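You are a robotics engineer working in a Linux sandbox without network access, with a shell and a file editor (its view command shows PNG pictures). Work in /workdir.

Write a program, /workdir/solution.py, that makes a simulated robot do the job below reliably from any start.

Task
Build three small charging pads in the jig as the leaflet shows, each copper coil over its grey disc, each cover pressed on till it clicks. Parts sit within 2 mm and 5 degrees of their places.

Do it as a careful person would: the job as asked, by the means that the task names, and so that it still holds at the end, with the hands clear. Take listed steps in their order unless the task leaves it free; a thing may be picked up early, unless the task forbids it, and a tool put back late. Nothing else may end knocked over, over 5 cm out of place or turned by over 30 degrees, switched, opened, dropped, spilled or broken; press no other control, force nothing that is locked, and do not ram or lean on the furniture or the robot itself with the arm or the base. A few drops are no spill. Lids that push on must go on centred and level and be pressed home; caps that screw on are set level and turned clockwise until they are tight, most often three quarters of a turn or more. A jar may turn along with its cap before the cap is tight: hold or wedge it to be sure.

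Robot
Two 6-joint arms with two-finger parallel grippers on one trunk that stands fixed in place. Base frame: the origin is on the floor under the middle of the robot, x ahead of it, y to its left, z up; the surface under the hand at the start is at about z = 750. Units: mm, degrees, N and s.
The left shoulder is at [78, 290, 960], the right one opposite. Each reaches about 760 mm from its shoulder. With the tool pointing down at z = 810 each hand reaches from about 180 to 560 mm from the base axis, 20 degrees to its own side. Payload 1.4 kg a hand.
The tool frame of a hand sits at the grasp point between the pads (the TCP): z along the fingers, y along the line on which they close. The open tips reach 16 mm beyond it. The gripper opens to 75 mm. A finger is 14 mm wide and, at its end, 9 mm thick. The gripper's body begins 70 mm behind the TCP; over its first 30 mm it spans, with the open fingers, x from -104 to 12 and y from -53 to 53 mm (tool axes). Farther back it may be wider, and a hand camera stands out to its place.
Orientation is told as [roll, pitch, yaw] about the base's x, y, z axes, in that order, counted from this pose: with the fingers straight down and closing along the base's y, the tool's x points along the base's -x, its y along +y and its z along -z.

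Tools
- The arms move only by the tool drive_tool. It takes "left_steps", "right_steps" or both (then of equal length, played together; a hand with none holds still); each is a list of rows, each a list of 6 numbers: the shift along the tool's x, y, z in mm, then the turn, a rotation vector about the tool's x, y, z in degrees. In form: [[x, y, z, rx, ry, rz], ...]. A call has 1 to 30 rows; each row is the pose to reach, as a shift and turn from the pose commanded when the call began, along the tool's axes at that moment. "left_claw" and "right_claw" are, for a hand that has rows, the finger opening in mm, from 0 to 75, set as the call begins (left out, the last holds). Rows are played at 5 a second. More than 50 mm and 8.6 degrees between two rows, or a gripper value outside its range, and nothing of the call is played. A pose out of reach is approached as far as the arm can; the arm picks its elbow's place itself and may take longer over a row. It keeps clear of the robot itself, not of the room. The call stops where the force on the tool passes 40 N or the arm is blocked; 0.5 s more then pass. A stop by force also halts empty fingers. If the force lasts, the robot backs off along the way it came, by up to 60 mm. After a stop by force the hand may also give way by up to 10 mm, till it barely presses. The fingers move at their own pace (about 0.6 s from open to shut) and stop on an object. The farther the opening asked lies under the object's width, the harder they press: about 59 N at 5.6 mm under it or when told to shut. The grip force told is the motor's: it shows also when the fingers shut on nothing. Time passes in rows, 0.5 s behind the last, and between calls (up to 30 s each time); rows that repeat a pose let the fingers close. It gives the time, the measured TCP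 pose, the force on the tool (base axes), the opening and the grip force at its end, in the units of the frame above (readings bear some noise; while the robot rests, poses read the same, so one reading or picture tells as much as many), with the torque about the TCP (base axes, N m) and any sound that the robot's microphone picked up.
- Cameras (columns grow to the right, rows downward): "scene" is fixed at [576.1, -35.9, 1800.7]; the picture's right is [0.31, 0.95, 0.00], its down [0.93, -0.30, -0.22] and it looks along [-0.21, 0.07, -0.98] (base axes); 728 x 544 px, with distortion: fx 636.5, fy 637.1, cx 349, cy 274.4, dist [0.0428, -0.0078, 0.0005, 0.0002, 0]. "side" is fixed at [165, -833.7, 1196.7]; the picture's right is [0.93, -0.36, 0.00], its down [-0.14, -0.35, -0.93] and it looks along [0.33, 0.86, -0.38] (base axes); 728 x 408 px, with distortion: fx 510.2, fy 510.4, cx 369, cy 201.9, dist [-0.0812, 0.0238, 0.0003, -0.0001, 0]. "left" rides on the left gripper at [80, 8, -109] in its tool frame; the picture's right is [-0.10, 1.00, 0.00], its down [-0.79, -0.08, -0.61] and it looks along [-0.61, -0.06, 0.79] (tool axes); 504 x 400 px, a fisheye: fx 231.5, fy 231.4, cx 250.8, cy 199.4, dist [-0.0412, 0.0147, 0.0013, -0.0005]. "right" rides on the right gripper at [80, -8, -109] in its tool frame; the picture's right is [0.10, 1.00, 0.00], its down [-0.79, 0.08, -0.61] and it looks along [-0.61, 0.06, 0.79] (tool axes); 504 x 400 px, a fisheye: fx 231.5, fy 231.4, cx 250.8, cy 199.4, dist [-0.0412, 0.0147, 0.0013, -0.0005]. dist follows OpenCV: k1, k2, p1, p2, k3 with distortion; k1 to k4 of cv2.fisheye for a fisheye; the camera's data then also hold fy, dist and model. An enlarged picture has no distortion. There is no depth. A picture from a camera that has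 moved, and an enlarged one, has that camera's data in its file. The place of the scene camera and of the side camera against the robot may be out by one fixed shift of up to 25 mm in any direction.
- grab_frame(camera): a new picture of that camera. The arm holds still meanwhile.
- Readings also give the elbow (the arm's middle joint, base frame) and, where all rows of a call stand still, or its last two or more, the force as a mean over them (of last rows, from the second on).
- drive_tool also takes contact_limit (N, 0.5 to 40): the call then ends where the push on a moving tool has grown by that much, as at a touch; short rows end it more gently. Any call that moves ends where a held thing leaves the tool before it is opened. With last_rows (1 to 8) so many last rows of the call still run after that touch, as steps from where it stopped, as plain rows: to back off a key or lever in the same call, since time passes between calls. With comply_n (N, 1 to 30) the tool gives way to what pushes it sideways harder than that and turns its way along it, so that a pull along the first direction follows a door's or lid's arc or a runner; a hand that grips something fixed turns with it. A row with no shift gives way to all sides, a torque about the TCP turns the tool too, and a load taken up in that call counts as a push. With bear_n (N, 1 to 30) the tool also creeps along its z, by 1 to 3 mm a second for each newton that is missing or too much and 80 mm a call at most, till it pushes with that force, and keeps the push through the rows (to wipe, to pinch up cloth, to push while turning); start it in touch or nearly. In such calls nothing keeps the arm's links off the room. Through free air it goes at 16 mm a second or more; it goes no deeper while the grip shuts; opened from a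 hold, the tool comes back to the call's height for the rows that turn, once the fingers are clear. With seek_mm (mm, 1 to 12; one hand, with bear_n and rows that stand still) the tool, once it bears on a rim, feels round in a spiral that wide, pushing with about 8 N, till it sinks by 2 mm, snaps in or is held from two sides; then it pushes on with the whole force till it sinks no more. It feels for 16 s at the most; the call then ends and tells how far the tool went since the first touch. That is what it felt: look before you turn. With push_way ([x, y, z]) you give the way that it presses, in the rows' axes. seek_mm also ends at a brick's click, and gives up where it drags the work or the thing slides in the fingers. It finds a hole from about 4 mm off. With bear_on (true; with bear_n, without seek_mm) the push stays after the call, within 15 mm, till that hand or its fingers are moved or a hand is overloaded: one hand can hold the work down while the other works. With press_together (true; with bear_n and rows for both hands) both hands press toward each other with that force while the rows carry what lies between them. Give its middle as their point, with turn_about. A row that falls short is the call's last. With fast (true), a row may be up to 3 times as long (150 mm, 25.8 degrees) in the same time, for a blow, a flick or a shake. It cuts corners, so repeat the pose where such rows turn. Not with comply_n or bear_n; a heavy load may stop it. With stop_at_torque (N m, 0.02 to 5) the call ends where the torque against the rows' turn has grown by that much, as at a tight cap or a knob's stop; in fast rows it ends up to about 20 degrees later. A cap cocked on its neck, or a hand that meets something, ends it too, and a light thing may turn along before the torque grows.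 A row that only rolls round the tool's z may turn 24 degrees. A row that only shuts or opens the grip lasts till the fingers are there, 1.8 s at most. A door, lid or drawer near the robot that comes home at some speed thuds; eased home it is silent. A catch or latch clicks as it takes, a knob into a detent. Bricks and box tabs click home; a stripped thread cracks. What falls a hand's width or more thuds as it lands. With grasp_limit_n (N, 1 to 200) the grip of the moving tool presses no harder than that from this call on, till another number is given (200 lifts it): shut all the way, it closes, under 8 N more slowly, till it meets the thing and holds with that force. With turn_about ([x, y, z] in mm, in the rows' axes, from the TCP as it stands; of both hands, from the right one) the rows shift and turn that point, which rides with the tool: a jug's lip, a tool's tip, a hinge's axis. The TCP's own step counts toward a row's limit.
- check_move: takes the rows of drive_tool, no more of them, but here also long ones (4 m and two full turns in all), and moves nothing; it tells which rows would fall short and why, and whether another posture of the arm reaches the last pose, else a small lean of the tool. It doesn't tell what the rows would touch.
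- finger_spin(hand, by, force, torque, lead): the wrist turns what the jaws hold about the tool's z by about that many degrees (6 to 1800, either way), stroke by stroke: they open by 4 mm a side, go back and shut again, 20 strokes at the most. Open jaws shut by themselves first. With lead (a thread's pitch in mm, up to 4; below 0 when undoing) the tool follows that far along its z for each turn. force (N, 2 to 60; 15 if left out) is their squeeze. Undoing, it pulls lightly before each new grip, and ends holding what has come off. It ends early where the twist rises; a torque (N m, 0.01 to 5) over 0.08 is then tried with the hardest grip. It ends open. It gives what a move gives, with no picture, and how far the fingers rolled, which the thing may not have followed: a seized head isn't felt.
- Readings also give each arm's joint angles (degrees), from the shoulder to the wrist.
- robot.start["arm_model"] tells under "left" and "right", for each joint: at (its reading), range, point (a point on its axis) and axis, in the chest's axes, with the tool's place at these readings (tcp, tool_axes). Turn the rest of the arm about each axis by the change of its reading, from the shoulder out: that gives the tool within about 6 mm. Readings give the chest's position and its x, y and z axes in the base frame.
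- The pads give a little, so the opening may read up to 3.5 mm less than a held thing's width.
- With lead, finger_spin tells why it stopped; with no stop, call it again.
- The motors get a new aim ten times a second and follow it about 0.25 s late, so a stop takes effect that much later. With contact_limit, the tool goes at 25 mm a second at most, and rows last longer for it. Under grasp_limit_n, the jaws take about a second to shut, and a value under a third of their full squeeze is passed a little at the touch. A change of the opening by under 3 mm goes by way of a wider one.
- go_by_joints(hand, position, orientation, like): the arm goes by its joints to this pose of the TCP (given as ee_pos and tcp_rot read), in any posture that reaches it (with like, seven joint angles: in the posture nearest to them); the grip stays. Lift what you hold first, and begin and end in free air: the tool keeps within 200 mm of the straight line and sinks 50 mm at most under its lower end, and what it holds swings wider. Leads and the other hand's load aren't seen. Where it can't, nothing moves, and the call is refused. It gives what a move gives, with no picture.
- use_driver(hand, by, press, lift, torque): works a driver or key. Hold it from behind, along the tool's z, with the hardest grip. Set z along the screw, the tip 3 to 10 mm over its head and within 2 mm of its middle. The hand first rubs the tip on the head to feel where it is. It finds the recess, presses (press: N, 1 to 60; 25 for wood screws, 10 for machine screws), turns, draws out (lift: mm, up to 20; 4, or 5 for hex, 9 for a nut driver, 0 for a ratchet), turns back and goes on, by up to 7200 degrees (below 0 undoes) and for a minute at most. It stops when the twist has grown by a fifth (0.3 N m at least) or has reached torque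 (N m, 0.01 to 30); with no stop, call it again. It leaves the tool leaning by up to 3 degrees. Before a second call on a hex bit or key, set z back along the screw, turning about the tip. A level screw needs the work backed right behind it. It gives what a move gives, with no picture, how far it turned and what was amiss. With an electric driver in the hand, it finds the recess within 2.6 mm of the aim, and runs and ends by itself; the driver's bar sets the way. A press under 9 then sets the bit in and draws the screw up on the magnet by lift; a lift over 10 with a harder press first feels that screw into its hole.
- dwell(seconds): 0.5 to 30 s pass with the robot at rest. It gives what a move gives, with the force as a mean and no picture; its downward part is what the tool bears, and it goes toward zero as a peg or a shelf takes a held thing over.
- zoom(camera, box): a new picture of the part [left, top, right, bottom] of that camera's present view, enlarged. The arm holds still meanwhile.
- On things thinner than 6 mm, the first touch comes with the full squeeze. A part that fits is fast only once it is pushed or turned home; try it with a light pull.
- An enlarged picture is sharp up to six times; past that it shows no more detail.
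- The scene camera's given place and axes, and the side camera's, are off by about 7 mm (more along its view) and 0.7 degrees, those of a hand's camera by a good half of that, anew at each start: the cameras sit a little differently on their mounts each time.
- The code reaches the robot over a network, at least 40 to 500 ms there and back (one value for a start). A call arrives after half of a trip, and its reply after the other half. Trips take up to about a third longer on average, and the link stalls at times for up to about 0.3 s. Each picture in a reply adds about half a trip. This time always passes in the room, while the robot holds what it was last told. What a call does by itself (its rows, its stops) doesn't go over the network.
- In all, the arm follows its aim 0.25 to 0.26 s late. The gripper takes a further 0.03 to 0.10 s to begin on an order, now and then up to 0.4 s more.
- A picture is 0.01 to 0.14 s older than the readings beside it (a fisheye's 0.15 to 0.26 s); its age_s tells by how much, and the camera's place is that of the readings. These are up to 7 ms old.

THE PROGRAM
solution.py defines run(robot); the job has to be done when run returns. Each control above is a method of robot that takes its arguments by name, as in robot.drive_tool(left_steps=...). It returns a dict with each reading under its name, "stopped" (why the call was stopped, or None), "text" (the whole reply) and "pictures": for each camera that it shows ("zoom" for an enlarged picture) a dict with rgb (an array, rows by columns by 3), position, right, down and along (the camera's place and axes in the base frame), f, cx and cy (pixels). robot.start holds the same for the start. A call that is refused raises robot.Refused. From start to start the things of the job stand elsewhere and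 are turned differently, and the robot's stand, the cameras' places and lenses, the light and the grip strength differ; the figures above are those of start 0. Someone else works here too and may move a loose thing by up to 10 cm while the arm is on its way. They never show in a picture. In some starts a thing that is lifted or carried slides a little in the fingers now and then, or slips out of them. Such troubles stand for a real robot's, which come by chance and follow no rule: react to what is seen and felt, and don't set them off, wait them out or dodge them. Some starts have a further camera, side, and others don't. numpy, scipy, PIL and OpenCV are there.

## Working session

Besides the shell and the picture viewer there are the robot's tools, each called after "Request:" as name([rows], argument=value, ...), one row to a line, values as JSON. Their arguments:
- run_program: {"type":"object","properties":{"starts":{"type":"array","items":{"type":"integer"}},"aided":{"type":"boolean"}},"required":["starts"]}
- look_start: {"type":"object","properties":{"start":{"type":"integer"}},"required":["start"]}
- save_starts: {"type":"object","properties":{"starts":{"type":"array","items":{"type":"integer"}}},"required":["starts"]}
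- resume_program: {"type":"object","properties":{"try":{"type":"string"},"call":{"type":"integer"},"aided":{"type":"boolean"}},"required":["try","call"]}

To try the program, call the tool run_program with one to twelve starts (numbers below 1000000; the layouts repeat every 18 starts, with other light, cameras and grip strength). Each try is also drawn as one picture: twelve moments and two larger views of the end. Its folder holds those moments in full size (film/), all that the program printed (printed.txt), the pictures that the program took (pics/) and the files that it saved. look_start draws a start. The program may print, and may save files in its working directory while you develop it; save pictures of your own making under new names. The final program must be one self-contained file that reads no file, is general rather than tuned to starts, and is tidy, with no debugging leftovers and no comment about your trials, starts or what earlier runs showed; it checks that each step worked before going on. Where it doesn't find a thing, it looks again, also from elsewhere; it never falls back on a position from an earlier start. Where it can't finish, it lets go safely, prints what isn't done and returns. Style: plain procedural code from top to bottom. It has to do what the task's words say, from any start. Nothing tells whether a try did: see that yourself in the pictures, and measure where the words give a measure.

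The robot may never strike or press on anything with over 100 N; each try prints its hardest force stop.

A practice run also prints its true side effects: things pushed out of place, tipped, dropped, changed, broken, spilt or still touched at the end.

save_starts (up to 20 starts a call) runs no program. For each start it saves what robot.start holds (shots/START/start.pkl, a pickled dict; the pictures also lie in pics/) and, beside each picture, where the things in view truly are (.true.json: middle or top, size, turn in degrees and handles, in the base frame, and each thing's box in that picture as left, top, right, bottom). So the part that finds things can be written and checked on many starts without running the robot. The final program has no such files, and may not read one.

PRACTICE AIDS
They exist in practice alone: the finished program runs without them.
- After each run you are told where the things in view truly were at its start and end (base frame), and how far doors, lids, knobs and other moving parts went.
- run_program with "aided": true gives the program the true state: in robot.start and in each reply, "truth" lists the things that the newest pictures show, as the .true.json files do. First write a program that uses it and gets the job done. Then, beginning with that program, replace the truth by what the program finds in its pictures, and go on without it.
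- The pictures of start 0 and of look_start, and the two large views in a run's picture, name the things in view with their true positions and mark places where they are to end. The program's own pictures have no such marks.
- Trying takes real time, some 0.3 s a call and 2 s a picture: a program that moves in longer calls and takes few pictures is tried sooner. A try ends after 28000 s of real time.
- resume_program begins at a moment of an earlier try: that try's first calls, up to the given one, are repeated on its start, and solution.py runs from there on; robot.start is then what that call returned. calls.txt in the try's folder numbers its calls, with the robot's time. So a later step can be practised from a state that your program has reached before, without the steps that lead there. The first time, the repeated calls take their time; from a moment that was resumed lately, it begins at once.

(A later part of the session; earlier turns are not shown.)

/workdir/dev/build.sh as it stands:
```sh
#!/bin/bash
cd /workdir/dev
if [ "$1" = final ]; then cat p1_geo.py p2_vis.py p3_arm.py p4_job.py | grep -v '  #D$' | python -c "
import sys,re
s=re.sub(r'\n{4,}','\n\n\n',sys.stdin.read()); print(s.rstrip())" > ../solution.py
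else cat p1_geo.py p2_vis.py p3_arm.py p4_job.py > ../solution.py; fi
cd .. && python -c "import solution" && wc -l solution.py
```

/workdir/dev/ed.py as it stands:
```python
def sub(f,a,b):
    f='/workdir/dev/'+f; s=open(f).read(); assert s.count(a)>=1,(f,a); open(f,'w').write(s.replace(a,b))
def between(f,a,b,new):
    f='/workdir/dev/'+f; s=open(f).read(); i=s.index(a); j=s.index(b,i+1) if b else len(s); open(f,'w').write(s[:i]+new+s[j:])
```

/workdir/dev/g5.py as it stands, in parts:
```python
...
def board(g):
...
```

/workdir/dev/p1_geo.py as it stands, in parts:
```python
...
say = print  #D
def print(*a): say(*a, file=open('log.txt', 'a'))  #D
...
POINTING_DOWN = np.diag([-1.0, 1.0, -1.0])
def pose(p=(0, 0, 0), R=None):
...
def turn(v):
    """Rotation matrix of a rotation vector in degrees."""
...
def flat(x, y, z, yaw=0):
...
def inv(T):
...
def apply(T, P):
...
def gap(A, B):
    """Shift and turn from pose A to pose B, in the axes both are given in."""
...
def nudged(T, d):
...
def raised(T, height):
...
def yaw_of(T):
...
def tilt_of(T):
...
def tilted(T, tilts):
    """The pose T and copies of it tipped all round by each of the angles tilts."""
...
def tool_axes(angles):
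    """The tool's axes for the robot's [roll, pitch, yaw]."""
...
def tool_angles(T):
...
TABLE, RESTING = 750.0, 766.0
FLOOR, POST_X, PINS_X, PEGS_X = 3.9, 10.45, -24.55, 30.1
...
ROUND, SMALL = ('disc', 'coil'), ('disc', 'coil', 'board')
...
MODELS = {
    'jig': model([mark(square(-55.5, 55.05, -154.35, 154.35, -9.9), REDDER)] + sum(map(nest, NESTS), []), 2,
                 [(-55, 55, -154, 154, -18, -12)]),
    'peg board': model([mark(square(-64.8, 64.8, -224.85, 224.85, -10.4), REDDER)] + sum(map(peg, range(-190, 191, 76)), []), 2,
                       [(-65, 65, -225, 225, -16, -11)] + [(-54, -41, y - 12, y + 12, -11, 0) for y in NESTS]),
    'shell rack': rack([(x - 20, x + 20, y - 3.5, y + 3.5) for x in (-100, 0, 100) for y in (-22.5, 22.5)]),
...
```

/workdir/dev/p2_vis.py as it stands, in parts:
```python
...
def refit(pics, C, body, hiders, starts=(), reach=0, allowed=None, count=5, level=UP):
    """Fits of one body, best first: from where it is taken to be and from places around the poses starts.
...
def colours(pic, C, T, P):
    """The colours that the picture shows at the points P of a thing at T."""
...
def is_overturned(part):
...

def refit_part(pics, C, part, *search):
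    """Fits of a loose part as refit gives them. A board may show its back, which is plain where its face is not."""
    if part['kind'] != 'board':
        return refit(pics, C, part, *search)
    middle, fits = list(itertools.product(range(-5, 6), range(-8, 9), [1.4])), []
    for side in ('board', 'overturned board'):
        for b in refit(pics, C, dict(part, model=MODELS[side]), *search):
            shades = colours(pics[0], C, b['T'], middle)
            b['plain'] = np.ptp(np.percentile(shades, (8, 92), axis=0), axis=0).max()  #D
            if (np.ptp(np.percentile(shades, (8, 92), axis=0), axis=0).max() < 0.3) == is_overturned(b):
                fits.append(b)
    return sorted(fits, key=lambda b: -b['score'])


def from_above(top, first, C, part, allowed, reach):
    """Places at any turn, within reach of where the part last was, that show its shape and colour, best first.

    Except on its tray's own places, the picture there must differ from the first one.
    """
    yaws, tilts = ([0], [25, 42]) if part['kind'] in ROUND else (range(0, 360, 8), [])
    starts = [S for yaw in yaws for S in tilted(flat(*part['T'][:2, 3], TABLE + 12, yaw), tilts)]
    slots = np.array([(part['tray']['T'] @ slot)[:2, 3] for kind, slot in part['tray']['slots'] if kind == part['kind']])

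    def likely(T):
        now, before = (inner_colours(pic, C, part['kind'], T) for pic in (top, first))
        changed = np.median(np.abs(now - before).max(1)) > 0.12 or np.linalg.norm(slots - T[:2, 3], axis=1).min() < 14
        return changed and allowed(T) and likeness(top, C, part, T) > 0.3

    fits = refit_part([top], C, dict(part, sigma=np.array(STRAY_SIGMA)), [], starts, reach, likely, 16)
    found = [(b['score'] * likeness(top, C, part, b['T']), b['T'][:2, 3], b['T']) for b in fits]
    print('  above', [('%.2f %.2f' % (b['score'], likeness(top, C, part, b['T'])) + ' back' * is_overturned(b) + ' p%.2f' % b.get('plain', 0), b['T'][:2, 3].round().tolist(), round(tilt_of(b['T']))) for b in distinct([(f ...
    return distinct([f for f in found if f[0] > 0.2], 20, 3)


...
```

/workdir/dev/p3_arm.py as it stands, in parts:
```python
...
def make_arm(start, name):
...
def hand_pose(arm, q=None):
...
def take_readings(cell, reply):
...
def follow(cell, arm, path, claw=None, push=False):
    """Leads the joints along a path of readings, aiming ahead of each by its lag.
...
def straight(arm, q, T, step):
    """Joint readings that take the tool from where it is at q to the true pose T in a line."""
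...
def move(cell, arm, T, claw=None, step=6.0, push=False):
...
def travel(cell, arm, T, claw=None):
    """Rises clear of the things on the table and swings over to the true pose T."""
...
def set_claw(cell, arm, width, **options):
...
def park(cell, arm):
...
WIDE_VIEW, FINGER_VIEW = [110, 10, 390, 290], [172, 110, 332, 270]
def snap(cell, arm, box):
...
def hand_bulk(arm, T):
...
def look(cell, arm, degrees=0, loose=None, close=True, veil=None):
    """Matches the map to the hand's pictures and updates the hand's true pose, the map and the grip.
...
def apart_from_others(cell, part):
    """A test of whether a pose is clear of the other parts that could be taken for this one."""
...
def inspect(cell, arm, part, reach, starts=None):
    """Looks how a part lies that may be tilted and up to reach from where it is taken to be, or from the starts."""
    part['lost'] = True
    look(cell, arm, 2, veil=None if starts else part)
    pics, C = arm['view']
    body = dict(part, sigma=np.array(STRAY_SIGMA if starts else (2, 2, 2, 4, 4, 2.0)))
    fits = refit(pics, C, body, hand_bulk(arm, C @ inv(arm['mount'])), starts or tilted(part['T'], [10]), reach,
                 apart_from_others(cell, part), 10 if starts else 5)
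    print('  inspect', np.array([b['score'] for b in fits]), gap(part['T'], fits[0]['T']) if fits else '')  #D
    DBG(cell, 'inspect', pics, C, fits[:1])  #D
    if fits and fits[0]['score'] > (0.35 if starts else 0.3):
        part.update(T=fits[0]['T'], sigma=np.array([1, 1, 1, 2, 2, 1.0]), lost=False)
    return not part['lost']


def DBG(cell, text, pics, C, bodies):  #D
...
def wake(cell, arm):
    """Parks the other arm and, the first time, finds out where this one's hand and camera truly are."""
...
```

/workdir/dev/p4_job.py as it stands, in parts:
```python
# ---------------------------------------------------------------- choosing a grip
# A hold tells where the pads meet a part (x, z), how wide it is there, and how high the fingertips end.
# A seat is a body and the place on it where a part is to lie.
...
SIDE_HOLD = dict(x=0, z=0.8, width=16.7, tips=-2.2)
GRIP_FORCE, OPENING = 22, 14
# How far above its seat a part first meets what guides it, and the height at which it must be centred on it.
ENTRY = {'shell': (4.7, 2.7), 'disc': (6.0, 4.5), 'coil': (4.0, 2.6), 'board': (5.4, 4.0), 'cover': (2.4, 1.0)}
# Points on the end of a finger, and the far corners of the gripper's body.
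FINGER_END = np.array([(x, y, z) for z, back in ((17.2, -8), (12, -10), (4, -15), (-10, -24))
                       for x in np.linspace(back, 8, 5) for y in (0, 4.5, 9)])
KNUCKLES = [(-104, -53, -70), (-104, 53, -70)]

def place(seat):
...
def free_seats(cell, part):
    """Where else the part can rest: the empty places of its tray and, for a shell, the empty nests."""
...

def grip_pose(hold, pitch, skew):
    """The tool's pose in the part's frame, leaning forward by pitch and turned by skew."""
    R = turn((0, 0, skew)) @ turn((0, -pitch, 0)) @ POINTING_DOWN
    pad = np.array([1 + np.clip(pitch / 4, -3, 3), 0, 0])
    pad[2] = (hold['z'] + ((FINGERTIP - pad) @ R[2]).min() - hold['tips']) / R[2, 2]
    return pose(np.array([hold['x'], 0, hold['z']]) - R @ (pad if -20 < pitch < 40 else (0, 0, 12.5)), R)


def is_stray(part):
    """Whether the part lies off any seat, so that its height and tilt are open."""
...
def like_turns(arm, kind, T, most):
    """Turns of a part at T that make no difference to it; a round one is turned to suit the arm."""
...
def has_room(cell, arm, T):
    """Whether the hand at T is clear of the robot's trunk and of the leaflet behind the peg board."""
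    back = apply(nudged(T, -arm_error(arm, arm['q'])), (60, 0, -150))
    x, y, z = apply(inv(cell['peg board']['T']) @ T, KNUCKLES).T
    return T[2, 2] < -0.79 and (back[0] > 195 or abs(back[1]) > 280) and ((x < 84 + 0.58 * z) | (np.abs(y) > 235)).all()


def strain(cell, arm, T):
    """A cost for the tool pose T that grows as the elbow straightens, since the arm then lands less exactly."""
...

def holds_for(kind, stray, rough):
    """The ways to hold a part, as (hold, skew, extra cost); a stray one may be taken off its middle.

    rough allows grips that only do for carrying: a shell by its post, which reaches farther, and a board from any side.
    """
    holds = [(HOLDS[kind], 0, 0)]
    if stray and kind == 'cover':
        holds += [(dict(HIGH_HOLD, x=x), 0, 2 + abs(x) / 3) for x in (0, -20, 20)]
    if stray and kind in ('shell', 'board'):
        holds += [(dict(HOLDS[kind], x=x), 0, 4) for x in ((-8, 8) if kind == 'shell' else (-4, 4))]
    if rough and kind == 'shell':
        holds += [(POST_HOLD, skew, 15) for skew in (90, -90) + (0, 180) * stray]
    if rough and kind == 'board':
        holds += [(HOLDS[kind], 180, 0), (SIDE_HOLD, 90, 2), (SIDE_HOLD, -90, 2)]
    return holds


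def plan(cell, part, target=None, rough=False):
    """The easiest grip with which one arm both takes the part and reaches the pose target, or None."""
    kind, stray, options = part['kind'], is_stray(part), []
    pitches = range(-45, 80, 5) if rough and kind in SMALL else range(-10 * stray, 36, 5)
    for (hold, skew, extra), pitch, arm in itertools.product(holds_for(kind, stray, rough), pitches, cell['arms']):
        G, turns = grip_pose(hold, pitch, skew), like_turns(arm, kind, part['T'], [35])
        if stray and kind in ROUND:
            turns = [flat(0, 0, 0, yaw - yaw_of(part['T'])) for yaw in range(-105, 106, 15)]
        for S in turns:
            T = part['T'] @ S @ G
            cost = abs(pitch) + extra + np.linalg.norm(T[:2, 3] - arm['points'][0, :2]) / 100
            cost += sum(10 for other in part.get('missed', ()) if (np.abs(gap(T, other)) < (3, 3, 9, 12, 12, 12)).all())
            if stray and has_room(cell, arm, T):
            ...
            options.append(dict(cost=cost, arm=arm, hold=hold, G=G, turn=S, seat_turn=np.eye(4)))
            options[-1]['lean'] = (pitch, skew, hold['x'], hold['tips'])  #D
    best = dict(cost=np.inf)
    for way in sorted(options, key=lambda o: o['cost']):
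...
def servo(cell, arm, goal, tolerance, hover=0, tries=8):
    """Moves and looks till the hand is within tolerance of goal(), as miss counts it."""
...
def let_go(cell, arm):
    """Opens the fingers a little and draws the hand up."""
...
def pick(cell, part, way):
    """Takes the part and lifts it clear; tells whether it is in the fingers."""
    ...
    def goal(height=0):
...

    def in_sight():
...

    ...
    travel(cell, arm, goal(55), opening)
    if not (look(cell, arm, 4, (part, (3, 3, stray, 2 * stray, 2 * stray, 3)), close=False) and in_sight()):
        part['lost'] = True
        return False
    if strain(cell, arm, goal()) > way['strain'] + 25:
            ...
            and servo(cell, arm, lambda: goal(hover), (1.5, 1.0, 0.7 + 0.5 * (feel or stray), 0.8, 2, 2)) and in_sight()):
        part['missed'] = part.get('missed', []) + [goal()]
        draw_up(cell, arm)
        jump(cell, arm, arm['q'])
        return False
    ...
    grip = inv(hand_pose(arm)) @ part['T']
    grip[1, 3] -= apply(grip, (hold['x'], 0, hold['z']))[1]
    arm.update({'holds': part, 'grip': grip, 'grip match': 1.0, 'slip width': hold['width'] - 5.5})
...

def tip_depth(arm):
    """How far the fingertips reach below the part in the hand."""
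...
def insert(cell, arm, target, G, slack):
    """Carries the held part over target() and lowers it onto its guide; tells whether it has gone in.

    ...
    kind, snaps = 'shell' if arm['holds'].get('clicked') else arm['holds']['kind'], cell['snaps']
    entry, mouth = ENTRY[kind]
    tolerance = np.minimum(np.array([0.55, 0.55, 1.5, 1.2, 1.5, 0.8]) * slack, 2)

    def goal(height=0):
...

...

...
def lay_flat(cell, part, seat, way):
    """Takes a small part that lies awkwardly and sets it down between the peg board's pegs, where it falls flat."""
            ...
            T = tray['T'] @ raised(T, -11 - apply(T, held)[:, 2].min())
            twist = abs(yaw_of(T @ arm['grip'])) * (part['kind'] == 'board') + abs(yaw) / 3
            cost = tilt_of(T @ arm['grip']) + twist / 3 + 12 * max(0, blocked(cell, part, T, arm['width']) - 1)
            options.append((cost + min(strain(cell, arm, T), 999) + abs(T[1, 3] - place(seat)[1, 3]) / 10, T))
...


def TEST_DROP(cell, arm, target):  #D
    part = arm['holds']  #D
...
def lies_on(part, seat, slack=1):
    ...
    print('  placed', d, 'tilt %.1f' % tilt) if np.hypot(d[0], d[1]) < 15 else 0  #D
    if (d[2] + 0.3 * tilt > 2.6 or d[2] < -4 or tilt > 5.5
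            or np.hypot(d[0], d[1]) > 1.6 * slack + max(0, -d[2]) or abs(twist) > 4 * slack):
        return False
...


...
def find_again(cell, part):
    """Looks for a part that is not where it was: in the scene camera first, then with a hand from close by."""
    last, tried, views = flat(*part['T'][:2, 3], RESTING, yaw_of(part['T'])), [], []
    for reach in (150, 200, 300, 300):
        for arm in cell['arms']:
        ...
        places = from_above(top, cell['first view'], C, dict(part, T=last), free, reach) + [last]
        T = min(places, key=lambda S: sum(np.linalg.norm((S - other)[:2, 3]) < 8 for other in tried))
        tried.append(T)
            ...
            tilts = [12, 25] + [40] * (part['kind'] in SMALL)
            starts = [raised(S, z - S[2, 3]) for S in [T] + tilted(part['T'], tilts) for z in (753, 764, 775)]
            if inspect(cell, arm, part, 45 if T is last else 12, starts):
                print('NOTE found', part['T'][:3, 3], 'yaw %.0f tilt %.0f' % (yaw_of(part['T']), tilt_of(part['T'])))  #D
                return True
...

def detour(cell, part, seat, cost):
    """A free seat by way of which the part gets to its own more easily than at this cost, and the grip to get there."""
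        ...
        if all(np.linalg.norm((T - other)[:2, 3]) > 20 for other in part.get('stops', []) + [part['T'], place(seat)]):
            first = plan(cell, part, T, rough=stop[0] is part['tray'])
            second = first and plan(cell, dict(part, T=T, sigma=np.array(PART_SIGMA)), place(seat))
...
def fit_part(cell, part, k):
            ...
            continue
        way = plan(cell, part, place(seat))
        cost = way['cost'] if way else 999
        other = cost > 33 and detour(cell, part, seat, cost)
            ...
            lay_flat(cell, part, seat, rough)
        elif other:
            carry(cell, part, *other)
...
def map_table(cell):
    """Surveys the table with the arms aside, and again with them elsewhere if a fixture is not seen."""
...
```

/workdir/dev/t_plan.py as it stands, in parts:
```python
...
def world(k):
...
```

```bash
cd /workdir/dev; cp p4_job.py p4_029.txt; cp p3_arm.py p3_029.txt; cp p2_vis.py p2_029.txt; cat > /tmp/e1.py <<'E'
import sys; sys.path.insert(0,'/workdir/dev')
from ed import *
between('p2_vis.py','def refit_part(','def from_above(','''def shows_its_side(pic, C, part):
    """Whether the picture suits the side that a board is taken to show: its back is plain and its face is not."""
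    shades = colours(pic, C, part['T'], list(itertools.product(range(-5, 6), range(-8, 9), [1.4])))
    return part['kind'] != 'board' or (np.ptp(np.percentile(shades, (8, 92), axis=0), axis=0).max() < 0.3) == is_overturned(part)


def refit_part(pics, C, part, *search):
    """Fits of a loose part as refit gives them; those of a board with either side up."""
    sides = [part['kind']] + ['overturned board'] * (part['kind'] == 'board')
    fits = [b for side in sides for b in refit(pics, C, dict(part, model=MODELS[side]), *search)]
    return sorted((b for b in fits if shows_its_side(pics[0], C, b)), key=lambda b: -b['score'])


''')
sub('p2_vis.py'," + ' p%.2f' % b.get('plain', 0)","")
between('p3_arm.py','    fits = refit(pics, C, body, hand_bulk(arm, C @ inv(arm',"    return not part['lost']",'''    fits = refit_part(pics, C, body, hand_bulk(arm, C @ inv(arm['mount'])), starts or tilted(part['T'], [10]), reach,
                      apart_from_others(cell, part), 10 if starts else 5)
    print('  inspect', np.array([b['score'] for b in fits]), gap(part['T'], fits[0]['T']) if fits else '', 'BACK' if fits and is_overturned(fits[0]) else '')  #D
    DBG(cell, 'inspect', pics, C, fits[:1])  #D
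    if fits and fits[0]['score'] > (0.35 if starts else 0.3):
        part.update(model=fits[0]['model'], T=fits[0]['T'], sigma=np.array([1, 1, 1, 2, 2, 1.0]), lost=False)
''')
P='p4_job.py'
between(P,'# A hold tells where','GRIP_FORCE, OPENING','''# A hold tells where the pads meet a part (x, y, z), how wide it is there, and how high the fingertips end.
# A seat is a body and the place on it where a part is to lie.

HOLDS = {
    'shell': dict(x=0, y=0, z=1.2, width=56, tips=-4.5),
    'disc': dict(x=0, y=0, z=1, width=45, tips=-2.4),
    'coil': dict(x=0, y=0, z=0.9, width=40, tips=-1.9),
    'board': dict(x=0, y=0, z=0.8, width=44, tips=-2.2),
    'cover': dict(x=0, y=0, z=5.5, width=56, tips=1.5),
}
POST_HOLD = dict(x=POST_X, y=0, z=7, width=8.7, tips=FLOOR)
HIGH_HOLD = dict(x=0, y=0, z=7, width=56, tips=4.4)
SIDE_HOLD = dict(x=0, y=0, z=0.8, width=16.7, tips=-2.2)
END_HOLD = dict(x=0, y=14, z=0.8, width=16.7, tips=-4)
''')
sub(P,'''def grip_pose(hold, pitch, skew):''','''def spot(hold):
    return np.array([hold['x'], hold['y'], hold['z']], float)


def grip_pose(hold, pitch, skew):''')
sub(P,"pose(np.array([hold['x'], 0, hold['z']]) - R @","pose(spot(hold) - R @")
sub(P,"apply(grip, (hold['x'], 0, hold['z']))[1]","apply(grip, spot(hold))[1]")
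sub(P,"KNUCKLES = [(-104, -53, -70), (-104, 53, -70)]","CORNERS = [(-104, -53, -70), (-104, 53, -70), (0, 0, 17)]")
sub(P,"@ T, KNUCKLES).T","@ T, CORNERS).T")
sub(P,"# Points on the end of a finger, and the far corners of the gripper's body.","# Points on the end of a finger, and the foremost corners of the gripper.")
between(P,'def holds_for(','        for S in turns:','''def grips_for(part, purpose):
    """The ways to hold a part, as (hold, the tool's pose in the part's frame, cost).

    The purpose 'fit' takes grips that suit the part's seat; a stray part may be taken off its middle. 'carry' also
    allows a shell by its post, which reaches farther, and a board from any side. 'turn' takes a board by one end.
    """
    kind, stray = part['kind'], is_stray(part)
    if purpose == 'turn':
        slope = np.degrees(np.arctan2(part['T'][2, 0], part['T'][2, 2]))
        holds = [(dict(END_HOLD, y=-s * END_HOLD['y']), 90 * s) for s in (1, -1)]
        return [(hold, pose(R=turn((0, slope, 0))) @ grip_pose(hold, pitch, skew), abs(pitch - 30) + 3 * max(0, abs(slope) - 15))
                for hold, skew in holds for pitch in range(15, 36, 5)]
    holds = [(HOLDS[kind], 0, 0)]
    if stray and kind == 'cover':
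        holds += [(dict(HIGH_HOLD, x=x), 0, 2 + abs(x) / 3) for x in (0, -20, 20)]
    if stray and kind in ('shell', 'board'):
        holds += [(dict(HOLDS[kind], x=x), 0, 4) for x in ((-8, 8) if kind == 'shell' else (-4, 4))]
    if purpose == 'carry' and kind == 'shell':
        holds += [(POST_HOLD, skew, 15) for skew in (90, -90) + (0, 180) * stray]
    if purpose == 'carry' and kind == 'board':
        holds += [(HOLDS[kind], 180, 0), (SIDE_HOLD, 90, 2), (SIDE_HOLD, -90, 2)]
    pitches = range(-45, 80, 5) if purpose == 'carry' and kind in SMALL else range(-10 * stray, 36, 5)
    return [(hold, grip_pose(hold, pitch, skew), abs(pitch) + extra) for hold, skew, extra in holds for pitch in pitches]


def plan(cell, part, target=None, purpose='fit'):
    """The easiest grip with which one arm both takes the part and reaches the pose target, or None."""
    kind, stray, options = part['kind'], is_stray(part), []
    for (hold, G, extra), arm in itertools.product(grips_for(part, purpose), cell['arms']):
        turns = like_turns(arm, kind, part['T'], [35])
        if stray and kind in ROUND:
            turns = [flat(0, 0, 0, yaw - yaw_of(part['T'])) for yaw in range(-105, 106, 15)]
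''')
sub(P,"cost = abs(pitch) + extra + np.linalg.norm","cost = extra + np.linalg.norm")
sub(P,"options[-1]['lean'] = (pitch, skew, hold['x'], hold['tips'])  #D","options[-1]['lean'] = (round(tilt_of(G @ pose(R=POINTING_DOWN))), round(tool_angles(G)[2]), hold['x'], hold['y'], hold['tips'])  #D")
sub(P,"plan(cell, part, T, rough=stop[0] is part['tray'])","plan(cell, part, T, 'carry' if stop[0] is part['tray'] else 'fit')")
sub(P,'''    if not (look(cell, arm, 4, (part, (3, 3, stray, 2 * stray, 2 * stray, 3)), close=False) and in_sight()):
''','''    if not (look(cell, arm, 4, (part, (3, 3, stray, 2 * stray, 2 * stray, 3)), close=False) and in_sight()
            and shows_its_side(arm['view'][0][0], arm['view'][1], part)):
''')
sub(P,'''        part['missed'] = part.get('missed', []) + [goal()]
        set_claw(cell, arm, opening)
''','''        part.update(missed=part.get('missed', []) + [goal()], lost=stray and arm['width'] < 3)
        set_claw(cell, arm, opening)
''')
sub(P,'''            twist = abs(yaw_of(T @ arm['grip'])) * (part['kind'] == 'board') + abs(yaw) / 3
''','''            twist = abs(abs(yaw_of(T @ arm['grip'])) - 90 * is_overturned(part)) * (part['kind'] == 'board') + abs(yaw) / 3
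''')
sub(P,'''def TEST_DROP(''','''def turn_over(cell, board, way):
    """Turns a board that shows its back, over an empty place of the peg board.

    The fingers hold it lightly by one end and let the other hang. That end catches on the place's first support,
    so the board swivels in the fingers as they pass over it, and comes to lie on both supports.
    """
    arm, end = way['arm'], spot(way['hold'])
    print('== turn', board['T'][:3, 3], 'tilt %.0f yaw %.0f' % (tilt_of(board['T']), yaw_of(board['T'])), arm['name'], way['lean'], '%.0f' % way['cost'], cell['time'])  #D

    def hinge_at(frame, x, z):
        R = turn((0, 30, 0)) @ POINTING_DOWN
        return frame @ pose((x, 0, z) - R @ apply(arm['grip'], end), R)

    def start(height=0):
        hand = hinge_at(np.eye(4), 0, 0)
        x, _, z = apply(hand @ arm['grip'], (0, -22 * np.sign(end[1]), 0.7))
        return hinge_at(place(seat) @ flat(0, 0, 0, heading), -16 - x, height - 7 - z)

    if wake(cell, arm) and pick(cell, board, way):
        options = [(sum(min(strain(cell, arm, hinge_at(place(seat) @ flat(0, 0, 0, heading), x, 10)), 999) for x in (-35, 15))
                    + 25 * (heading * end[1] < 0), seat, heading) for seat in free_seats(cell, board) for heading in (90, -90)]
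        _, seat, heading = min(options, key=lambda o: o[0])
        print('  turn at', place(seat)[:3, 3], heading, [round(o[0]) for o in options])  #D
        if (travel(cell, arm, start(35)) and arm['holds'] and look(cell, arm, 4) and move(cell, arm, start(8), step=10)
                and arm['holds'] and look(cell, arm, 1.5) and servo(cell, arm, start, (2, 1.5, 1.5, 3, 3, 3))):
            frame, path = place(seat) @ flat(0, 0, 0, heading), [arm['q']]
            print('  start', apply(inv(frame) @ hand_pose(arm) @ arm['grip'], [end, (0, -22 * np.sign(end[1]), 0.7)]).ravel())  #D
            for T in [frame @ pose((5, 0, 0)) @ inv(frame) @ start()] + [hinge_at(frame, x, z) for x, z in SWIVEL]:
                path += straight(arm, path[-1], T, 2.5)
            set_claw(cell, arm, 0, grasp_limit_n=8)
            follow(cell, arm, path[1:])
            print('  swept', arm['width'], arm['force'])  #D
            if arm['holds']:
                board['model'], arm['grip'] = MODELS['board'], inv(hand_pose(arm)) @ place(seat) @ flat(0, 0, 0, 180 * (heading * end[1] < 0))
        if arm['holds']:
            let_go(cell, arm)
    if not board.get('lost'):
        inspect(cell, arm, board, 12, [board['T'] @ flat(0, 0, 0, yaw) for yaw in (0, 180)])


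def TEST_DROP(''')
sub(P,"# Points on the end of a finger,","# The way of the held end of a board that is turned over: along and above the middle of its two supports.\nSWIVEL = [(-20, 28), (-11, 29), (1, 24), (10, 14), (14, 4)]\n# Points on the end of a finger,")
sub(P,"    if (d[2] + 0.3 * tilt > 2.6 or d[2] < -4 or tilt > 5.5\n","    if (d[2] + 0.3 * tilt > 2.6 or d[2] < -4 or tilt > 5.5 or is_overturned(part)\n")
between(P,"        way = plan(cell, part, place(seat))\n        cost = way['cost'] if way else 999","        elif other:",'''        way = plan(cell, part, purpose='turn') if is_overturned(part) else plan(cell, part, place(seat))
        cost = way['cost'] if way else 999
        other = cost > 33 and detour(cell, part, seat, cost)
        rough = cost > 50 and part['kind'] in SMALL and is_stray(part) and plan(cell, part, purpose='carry')
        if rough and rough['cost'] + 15 < cost:
            lay_flat(cell, part, seat, rough)
        elif way and is_overturned(part):
            turn_over(cell, part, way)
''')
sub(P,'''            starts = [raised(S, z - S[2, 3]) for S in [T] + tilted(part['T'], tilts) for z in (753, 764, 775)]
''','''            starts = [raised(S, z - S[2, 3]) for S in [T] + tilted(part['T'], tilts) for z in (753, 764, 775)]
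            starts += [S @ flat(0, 0, 0, 180) for S in starts if part['kind'] == 'board']
''')
sub(P,'''    last, tried, views = flat(*part['T'][:2, 3], RESTING, yaw_of(part['T'])), [], []
''','''    last, views = flat(*part['T'][:2, 3], RESTING, yaw_of(part['T'])), []
    tried = part.get('missed', [])[1:]
''')
sub(P,"np.linalg.norm((S - other)[:2, 3]) < 8 for other in tried","np.linalg.norm((S - other)[:2, 3]) < 15 for other in tried")
E
python /tmp/e1.py; grep -n "rough" p4_job.py; ./build.sh
```

```text
562:        rough = cost > 50 and part['kind'] in SMALL and is_stray(part) and plan(cell, part, purpose='carry')
563:        if rough and rough['cost'] + 15 < cost:
564:            lay_flat(cell, part, seat, rough)
598:    """Goes through the leaflet's steps, each for all three pads."""
1803 solution.py
```

```bash
cd /workdir/dev; cat > /tmp/e2.py <<'E'
import sys; sys.path.insert(0,'/workdir/dev')
from ed import *
P='p4_job.py'
between(P,'def turn_over(','def TEST_DROP(','''def turn_over(cell, board, way):
    """Turns a board that shows its back, over an empty place of the peg board.

    The fingers hold it lightly by one end and let the other hang. That end catches on the place's first support,
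    so the board swivels in the fingers as they pass over it, and comes to lie on both supports.
    """
    arm, held_end, lean = way['arm'], spot(way['hold']), turn((0, 30, 0)) @ POINTING_DOWN
    print('== turn', board['T'][:3, 3], 'tilt %.0f yaw %.0f' % (tilt_of(board['T']), yaw_of(board['T'])), arm['name'], way['lean'], '%.0f' % way['cost'], cell['time'])  #D

    def hinge_at(lane, x, z):
        return place(lane) @ pose((x, 0, z) - lean @ apply(arm['grip'], held_end), lean)

    def start(short, height=0):
        x, _, z = lean @ arm['grip'][:3, 1] * -np.sign(held_end[1]) * (22 + END_HOLD['y'])
        return hinge_at(lane, SWIVEL[1][0] - short - x, height - 7 - z)

    if wake(cell, arm) and pick(cell, board, way):
        options = [((tray, slot @ flat(0, 0, 0, heading)), heading * held_end[1] < 0)
                   for tray, slot in free_seats(cell, board) for heading in (90, -90)]
        costs = [25 * backward + sum(strain(cell, arm, hinge_at(lane, x, 10)) for x in (-35, 15)) for lane, backward in options]
        lane, backward = options[np.argmin(costs)]
        print('  turn at', place(lane)[:3, 3], yaw_of(place(lane)), np.array(costs))  #D
        for height, degrees in ((35, 4), (8, 1.5)):
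            if arm['holds'] and (travel if height > 10 else move)(cell, arm, start(5, height)):
                look(cell, arm, degrees)
        if arm['holds']:
            servo(cell, arm, lambda: start(5), (2, 1.5, 1.5, 3, 3, 3))
            print('  start', apply(inv(place(lane)) @ hand_pose(arm) @ arm['grip'], [held_end, (0, -22 * np.sign(held_end[1]), 0.7)]).ravel())  #D
        if arm['holds']:
            path = straight(arm, arm['q'], start(0), 2.5)
            for x, z in SWIVEL:
                path += straight(arm, path[-1], hinge_at(lane, x, z), 2.5)
            set_claw(cell, arm, 0, grasp_limit_n=8)
            follow(cell, arm, path)
            print('  swept', arm['width'], arm['force'])  #D
        if arm['holds']:
            DBG(cell, 'swept', [snap(cell, arm, WIDE_VIEW)], hand_pose(arm) @ arm['mount'], [])  #D
            let_go(cell, arm)
            board.update(model=MODELS['board'], T=place(lane) @ flat(0, 0, 0, 90))
    if not board.get('lost'):
        inspect(cell, arm, board, 12, [board['T'] @ flat(0, 0, 0, yaw) for yaw in (0, 180)])


''')
sub(P,'''    entry, mouth = ENTRY[kind]
''','''    entry, mouth = np.array(ENTRY[kind]) + (kind in SMALL) * max(0, tip_depth(arm) - ENTRY[kind][1] - 0.5)
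''')
E
python /tmp/e2.py; cat > x5.py <<'E'



def run(robot):
    cell = dict(robot=robot, arms=[make_arm(robot.start, name) for name in ('left', 'right')], pads=[{}, {}, {}], snaps=0, loud=True, cap=1e9, shift=1e3)
    take_readings(cell, robot.start)
    map_table(cell)
    for arm in cell['arms'][::-1]:
        wake(cell, arm)
    rng = np.random.default_rng(int(abs(cell['jig']['T'][0, 3]) * 1000))
    for part in [b for b in cell['bodies'] if b['kind'] == 'board'][:COUNT]:
        seat = min(free_seats(cell, part), key=lambda s: np.linalg.norm((place(s) - part['T'])[:2, 3]))
        for phase in ('turn', 'turn', 'turn', 'drop', 'back', 'back', 'back', 'back'):
            if part.get('lost') and not find_again(cell, part):
                say('not found'); break
            if phase == 'drop':
                way = plan(cell, part, purpose='carry')
                if way and pick(cell, part, way):
                    arm = way['arm']
                    T = nudged(hand_pose(arm), np.r_[rng.uniform(-35, 25), rng.choice([-1, 1]) * rng.uniform(35, 55), 0, 0, 0, rng.uniform(-50, 50)]); T[2, 3] = RESTING + 22
                    travel(cell, arm, raised(T, 20)); move(cell, arm, T)
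                    if arm['holds']:
                        let_go(cell, arm); part['lost'] = True
                continue
            if is_overturned(part) == (phase == 'turn'):
                continue
            way = plan(cell, part, purpose='turn')
            cost = way['cost'] if way else 999
            rough = cost > 50 and is_stray(part) and plan(cell, part, purpose='carry')
            if rough and rough['cost'] + 15 < cost:
                lay_flat(cell, part, seat, rough)
            elif way:
                turn_over(cell, part, way)
            say(phase, 'cost %.0f' % cost, bool(rough), 'lost', part.get('lost'), 'overturned', is_overturned(part), cell['time'])
    for arm in cell['arms']:
        park(cell, arm)
    say(cell['time'])


COUNT = 2
E
./build.sh; cat p1_geo.py p2_vis.py p3_arm.py p4_job.py x5.py > ../solution.py; cat > t_turn.py <<'E'
from t_plan import *
for k in map(int,sys.argv[1:]):
    cell=world(k)
    for a in cell['arms']: a['q']=a['zero']
    s=''
    for b in [b for b in cell['bodies'] if b['kind']=='board']:
        w=plan(cell,b,purpose='turn')
        if not w: s+=' none'; continue
        arm=w['arm']; arm['grip']=inv(w['G']); he=spot(w['hold']); lean=turn((0,30,0))@POINTING_DOWN
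        s+=' | %s %s %.0f'%(arm['name'][0],w['lean'],w['cost'])
        for arm in cell['arms']:
          s+=' '+arm['name'][0]+str([round(min(99,sum(strain(cell,arm,place((t,sl@flat(0,0,0,h)))@pose((x,0,10)-lean@apply(inv(w['G']),he),lean)) for x in(-35,15)))) for t,sl in free_seats(cell,b) for h in(90,-90)])
    say(k,cell['peg board']['T'][:2,3].round(),s)
E
ls ../shots; OMP_NUM_THREADS=1 python t_turn.py 0 1 2 3 4 5 6 7 8 9 10 11 12 13 14 15 16 17
```

```text
1806 solution.py
0
1
10
11
12
13
14
15
16
17
2
3
4
5
6
7
8
9
0 [498. -14.]  | l (30, -90, 0, 14, -4) 4 l[0, 99] r[99, 99] | r (30, 90, 0, -14, -4) 5 l[99, 99] r[99, 99] | r (30, 90, 0, -14, -4) 4 l[99, 99] r[99, 0]
1 [556.   5.]  | l (30, -90, 0, 14, -4) 5 l[0, 99] r[99, 99] | l (30, -90, 0, 14, -4) 5 l[99, 99] r[99, 99] | r (30, 90, 0, -14, -4) 5 l[99, 99] r[99, 0]
2 [549.   3.]  | l (30, -90, 0, 14, -4) 5 l[0, 99] r[99, 99] | l (30, -90, 0, 14, -4) 5 l[99, 99] r[99, 99] | r (30, 90, 0, -14, -4) 5 l[99, 99] r[99, 0]
3 [561.  25.]  | l (30, -90, 0, 14, -4) 5 l[0, 99] r[99, 99] | l (30, -90, 0, 14, -4) 5 l[99, 99] r[99, 99] | r (30, 90, 0, -14, -4) 5 l[99, 99] r[99, 0]
4 [465.   1.]  | l (30, -90, 0, 14, -4) 4 l[0, 99] r[99, 99] | l (30, -90, 0, 14, -4) 5 l[99, 99] r[99, 99] | r (30, 90, 0, -14, -4) 4 l[99, 99] r[99, 0]
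5 [510. -45.]  | l (30, -90, 0, 14, -4) 5 l[99, 99] r[99, 99] | r (30, 90, 0, -14, -4) 5 l[99, 99] r[99, 99] | r (30, 90, 0, -14, -4) 4 l[99, 99] r[99, 0]
6 [510. -48.]  | l (30, -90, 0, 14, -4) 5 l[99, 99] r[99, 99] | r (30, 90, 0, -14, -4) 5 l[99, 99] r[99, 99] | r (30, 90, 0, -14, -4) 4 l[99, 99] r[99, 0]
7 [561. -15.]  | l (30, -90, 0, 14, -4) 5 l[0, 99] r[99, 99] | r (30, 90, 0, -14, -4) 5 l[99, 99] r[99, 99] | r (30, 90, 0, -14, -4) 5 l[99, 99] r[99, 0]
8 [563.  29.]  | l (30, -90, 0, 14, -4) 5 l[0, 99] r[99, 99] | l (30, -90, 0, 14, -4) 5 l[99, 99] r[99, 99] | r (30, 90, 0, -14, -4) 5 l[99, 99] r[99, 0]
9 [503. -61.]  | l (30, -90, 0, 14, -4) 5 l[99, 99] r[99, 99] | r (30, 90, 0, -14, -4) 5 l[99, 99] r[99, 0] | r (30, 90, 0, -14, -4) 4 l[99, 99] r[6, 0]
10 [508.   2.]  | l (30, -90, 0, 14, -4) 4 l[0, 99] r[99, 99] | l (30, -90, 0, 14, -4) 5 l[99, 99] r[99, 99] | r (30, 90, 0, -14, -4) 4 l[99, 99] r[99, 0]
11 [516.  99.]  | l (30, -90, 0, 14, -4) 4 l[0, 0] r[99, 99] | l (30, -90, 0, 14, -4) 4 l[0, 99] r[99, 99] | r (30, 90, 0, -14, -4) 5 l[99, 99] r[99, 99]
12 [504.  54.]  | l (30, -90, 0, 14, -4) 4 l[0, 13] r[99, 99] | l (30, -90, 0, 14, -4) 5 l[99, 99] r[99, 99] | r (30, 90, 0, -14, -4) 5 l[99, 99] r[99, 99]
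13 [560. -60.]  | l (30, -90, 0, 14, -4) 5 l[0, 99] r[99, 99] | r (30, 90, 0, -14, -4) 5 l[99, 99] r[99, 0] | r (30, 90, 0, -14, -4) 5 l[99, 99] r[99, 0]
14 [500.  37.]  | l (30, -90, 0, 14, -4) 4 l[0, 99] r[99, 99] | l (30, -90, 0, 14, -4) 5 l[99, 99] r[99, 99] | r (30, 90, 0, -14, -4) 5 l[99, 99] r[99, 0]
15 [501. -69.]  | l (30, -90, 0, 14, -4) 5 l[99, 99] r[99, 99] | r (30, 90, 0, -14, -4) 4 l[99, 99] r[99, 0] | r (30, 90, 0, -14, -4) 4 l[99, 99] r[1, 0]
16 [564. -68.]  | l (30, -90, 0, 14, -4) 5 l[99, 99] r[99, 99] | r (30, 90, 0, -14, -4) 5 l[99, 99] r[99, 0] | r (30, 90, 0, -14, -4) 5 l[99, 99] r[99, 0]
17 [510. -60.]  | l (30, -90, 0, 14, -4) 5 l[99, 99] r[99, 99] | r (30, 90, 0, -14, -4) 5 l[99, 99] r[99, 0] | r (30, 90, 0, -14, -4) 4 l[99, 99] r[15, 0]
```

```bash
cd /workdir/dev; cat > /tmp/e3.py <<'E'
import sys; sys.path.insert(0,'/workdir/dev')
from ed import *
P='p4_job.py'
sub(P,"holds = [(dict(END_HOLD, y=-s * END_HOLD['y']), 90 * s) for s in (1, -1)]","holds = [(dict(END_HOLD, y=s * END_HOLD['y']), 90 * s) for s in (1, -1)]")
sub(P,"abs(pitch - 30) + 3 * max(0, abs(slope) - 15))\n                for hold, skew in holds for pitch in range(15, 36, 5)]","15 + pitch + 3 * max(0, abs(slope) - 15))\n                for hold, skew in holds for pitch in range(-15, 6, 5)]")
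sub(P,"lean = way['arm'], spot(way['hold']), turn((0, 30, 0)) @ POINTING_DOWN","lean = way['arm'], spot(way['hold']), tool_axes((0, -35, 180))")
sub(P,"SWIVEL = [(-20, 28), (-11, 29),","SWIVEL = [(-30, 23.5), (-20, 28), (-11, 29),")
sub(P,"SWIVEL[1][0] - short - x","-11 - short - x")
E
python /tmp/e3.py; ./build.sh; cat p1_geo.py p2_vis.py p3_arm.py p4_job.py x5.py > ../solution.py; sed -i 's/lean=turn((0,30,0))@POINTING_DOWN/lean=tool_axes((0,-35,180))/' t_turn.py;  OMP_NUM_THREADS=1 python t_turn.py 0 1 2 3 4 5 6 7 8 9 10 11 12 13 14 15 16 17
```

```text
1806 solution.py
0 [498. -14.]  | l (15, 90, 0, 14, -4) 4 l[0, 99] r[99, 0] | r (5, 90, 0, 14, -4) 31 l[0, 99] r[99, 0] | r (15, -90, 0, -14, -4) 4 l[13, 99] r[99, 0]
1 [556.   5.]  | l (15, 90, 0, 14, -4) 5 l[0, 99] r[99, 99] none | r (15, -90, 0, -14, -4) 5 l[99, 99] r[99, 0]
2 [549.   3.]  | l (15, 90, 0, 14, -4) 5 l[0, 99] r[99, 99] none | r (15, -90, 0, -14, -4) 5 l[99, 99] r[99, 0]
3 [561.  25.]  | l (15, 90, 0, 14, -4) 5 l[0, 99] r[99, 99] | l (15, 90, 0, 14, -4) 5 l[0, 99] r[99, 13] | r (15, -90, 0, -14, -4) 5 l[99, 99] r[99, 0]
4 [465.   1.]  | l (15, 90, 0, 14, -4) 4 l[0, 99] r[99, 0] | r (0, 90, 0, 14, -4) 25 l[0, 99] r[99, 0] | r (15, -90, 0, -14, -4) 4 l[0, 99] r[99, 0]
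5 [510. -45.]  | l (15, 90, 0, 14, -4) 5 l[0, 99] r[99, 0] | r (15, -90, 0, -14, -4) 5 l[0, 99] r[99, 0] | r (15, -90, 0, -14, -4) 4 l[99, 99] r[99, 0]
6 [510. -48.]  | l (15, 90, 0, 14, -4) 5 l[0, 99] r[99, 0] | r (15, -90, 0, -14, -4) 5 l[0, 99] r[99, 0] | r (15, -90, 0, -14, -4) 4 l[99, 99] r[99, 0]
7 [561. -15.]  | l (15, 90, 0, 14, -4) 5 l[0, 99] r[99, 99] | r (15, -90, 0, -14, -4) 5 l[6, 99] r[99, 0] | r (15, -90, 0, -14, -4) 5 l[99, 99] r[99, 0]
8 [563.  29.]  | l (15, 90, 0, 14, -4) 5 l[0, 99] r[99, 99] | l (15, 90, 0, 14, -4) 5 l[0, 99] r[99, 23] | r (15, -90, 0, -14, -4) 5 l[99, 99] r[99, 0]
9 [503. -61.]  | l (5, -90, 0, -14, -4) 25 l[0, 99] r[99, 0] | r (15, -90, 0, -14, -4) 5 l[0, 99] r[99, 0] | r (15, -90, 0, -14, -4) 4 l[99, 99] r[99, 0]
10 [508.   2.]  | l (15, 90, 0, 14, -4) 4 l[0, 99] r[99, 12] | l (5, -90, 0, -14, -4) 90 l[0, 99] r[99, 0] | r (15, -90, 0, -14, -4) 4 l[8, 99] r[99, 0]
11 [516.  99.]  | l (15, 90, 0, 14, -4) 4 l[0, 99] r[99, 99] | l (15, 90, 0, 14, -4) 4 l[0, 99] r[99, 23] none
12 [504.  54.]  | l (15, 90, 0, 14, -4) 4 l[0, 99] r[99, 99] | l (15, 90, 0, 14, -4) 5 l[0, 99] r[99, 0] | r (15, -90, 0, -14, -4) 5 l[0, 99] r[99, 0]
13 [560. -60.]  | l (15, 90, 0, 14, -4) 5 l[0, 99] r[99, 38] | r (15, -90, 0, -14, -4) 5 l[99, 99] r[99, 0] | r (15, -90, 0, -14, -4) 5 l[99, 99] r[99, 0]
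14 [500.  37.]  | l (15, 90, 0, 14, -4) 4 l[0, 99] r[99, 99] | l (5, -90, 0, -14, -4) 25 l[0, 99] r[99, 0] | r (15, -90, 0, -14, -4) 5 l[0, 99] r[99, 0]
15 [501. -69.]  | l (5, -90, 0, -14, -4) 26 l[0, 99] r[99, 0] | r (15, -90, 0, -14, -4) 4 l[0, 99] r[99, 0] | r (15, -90, 0, -14, -4) 4 l[99, 99] r[99, 0]
16 [564. -68.]  | l (15, 90, 0, 14, -4) 5 l[0, 99] r[99, 35] | r (15, -90, 0, -14, -4) 5 l[99, 99] r[99, 0] | r (15, -90, 0, -14, -4) 5 l[99, 99] r[99, 0]
17 [510. -60.]  | l (15, 90, 0, 14, -4) 5 l[0, 99] r[99, 0] | r (15, -90, 0, -14, -4) 5 l[0, 99] r[99, 0] | r (15, -90, 0, -14, -4) 4 l[99, 99] r[99, 0]
```

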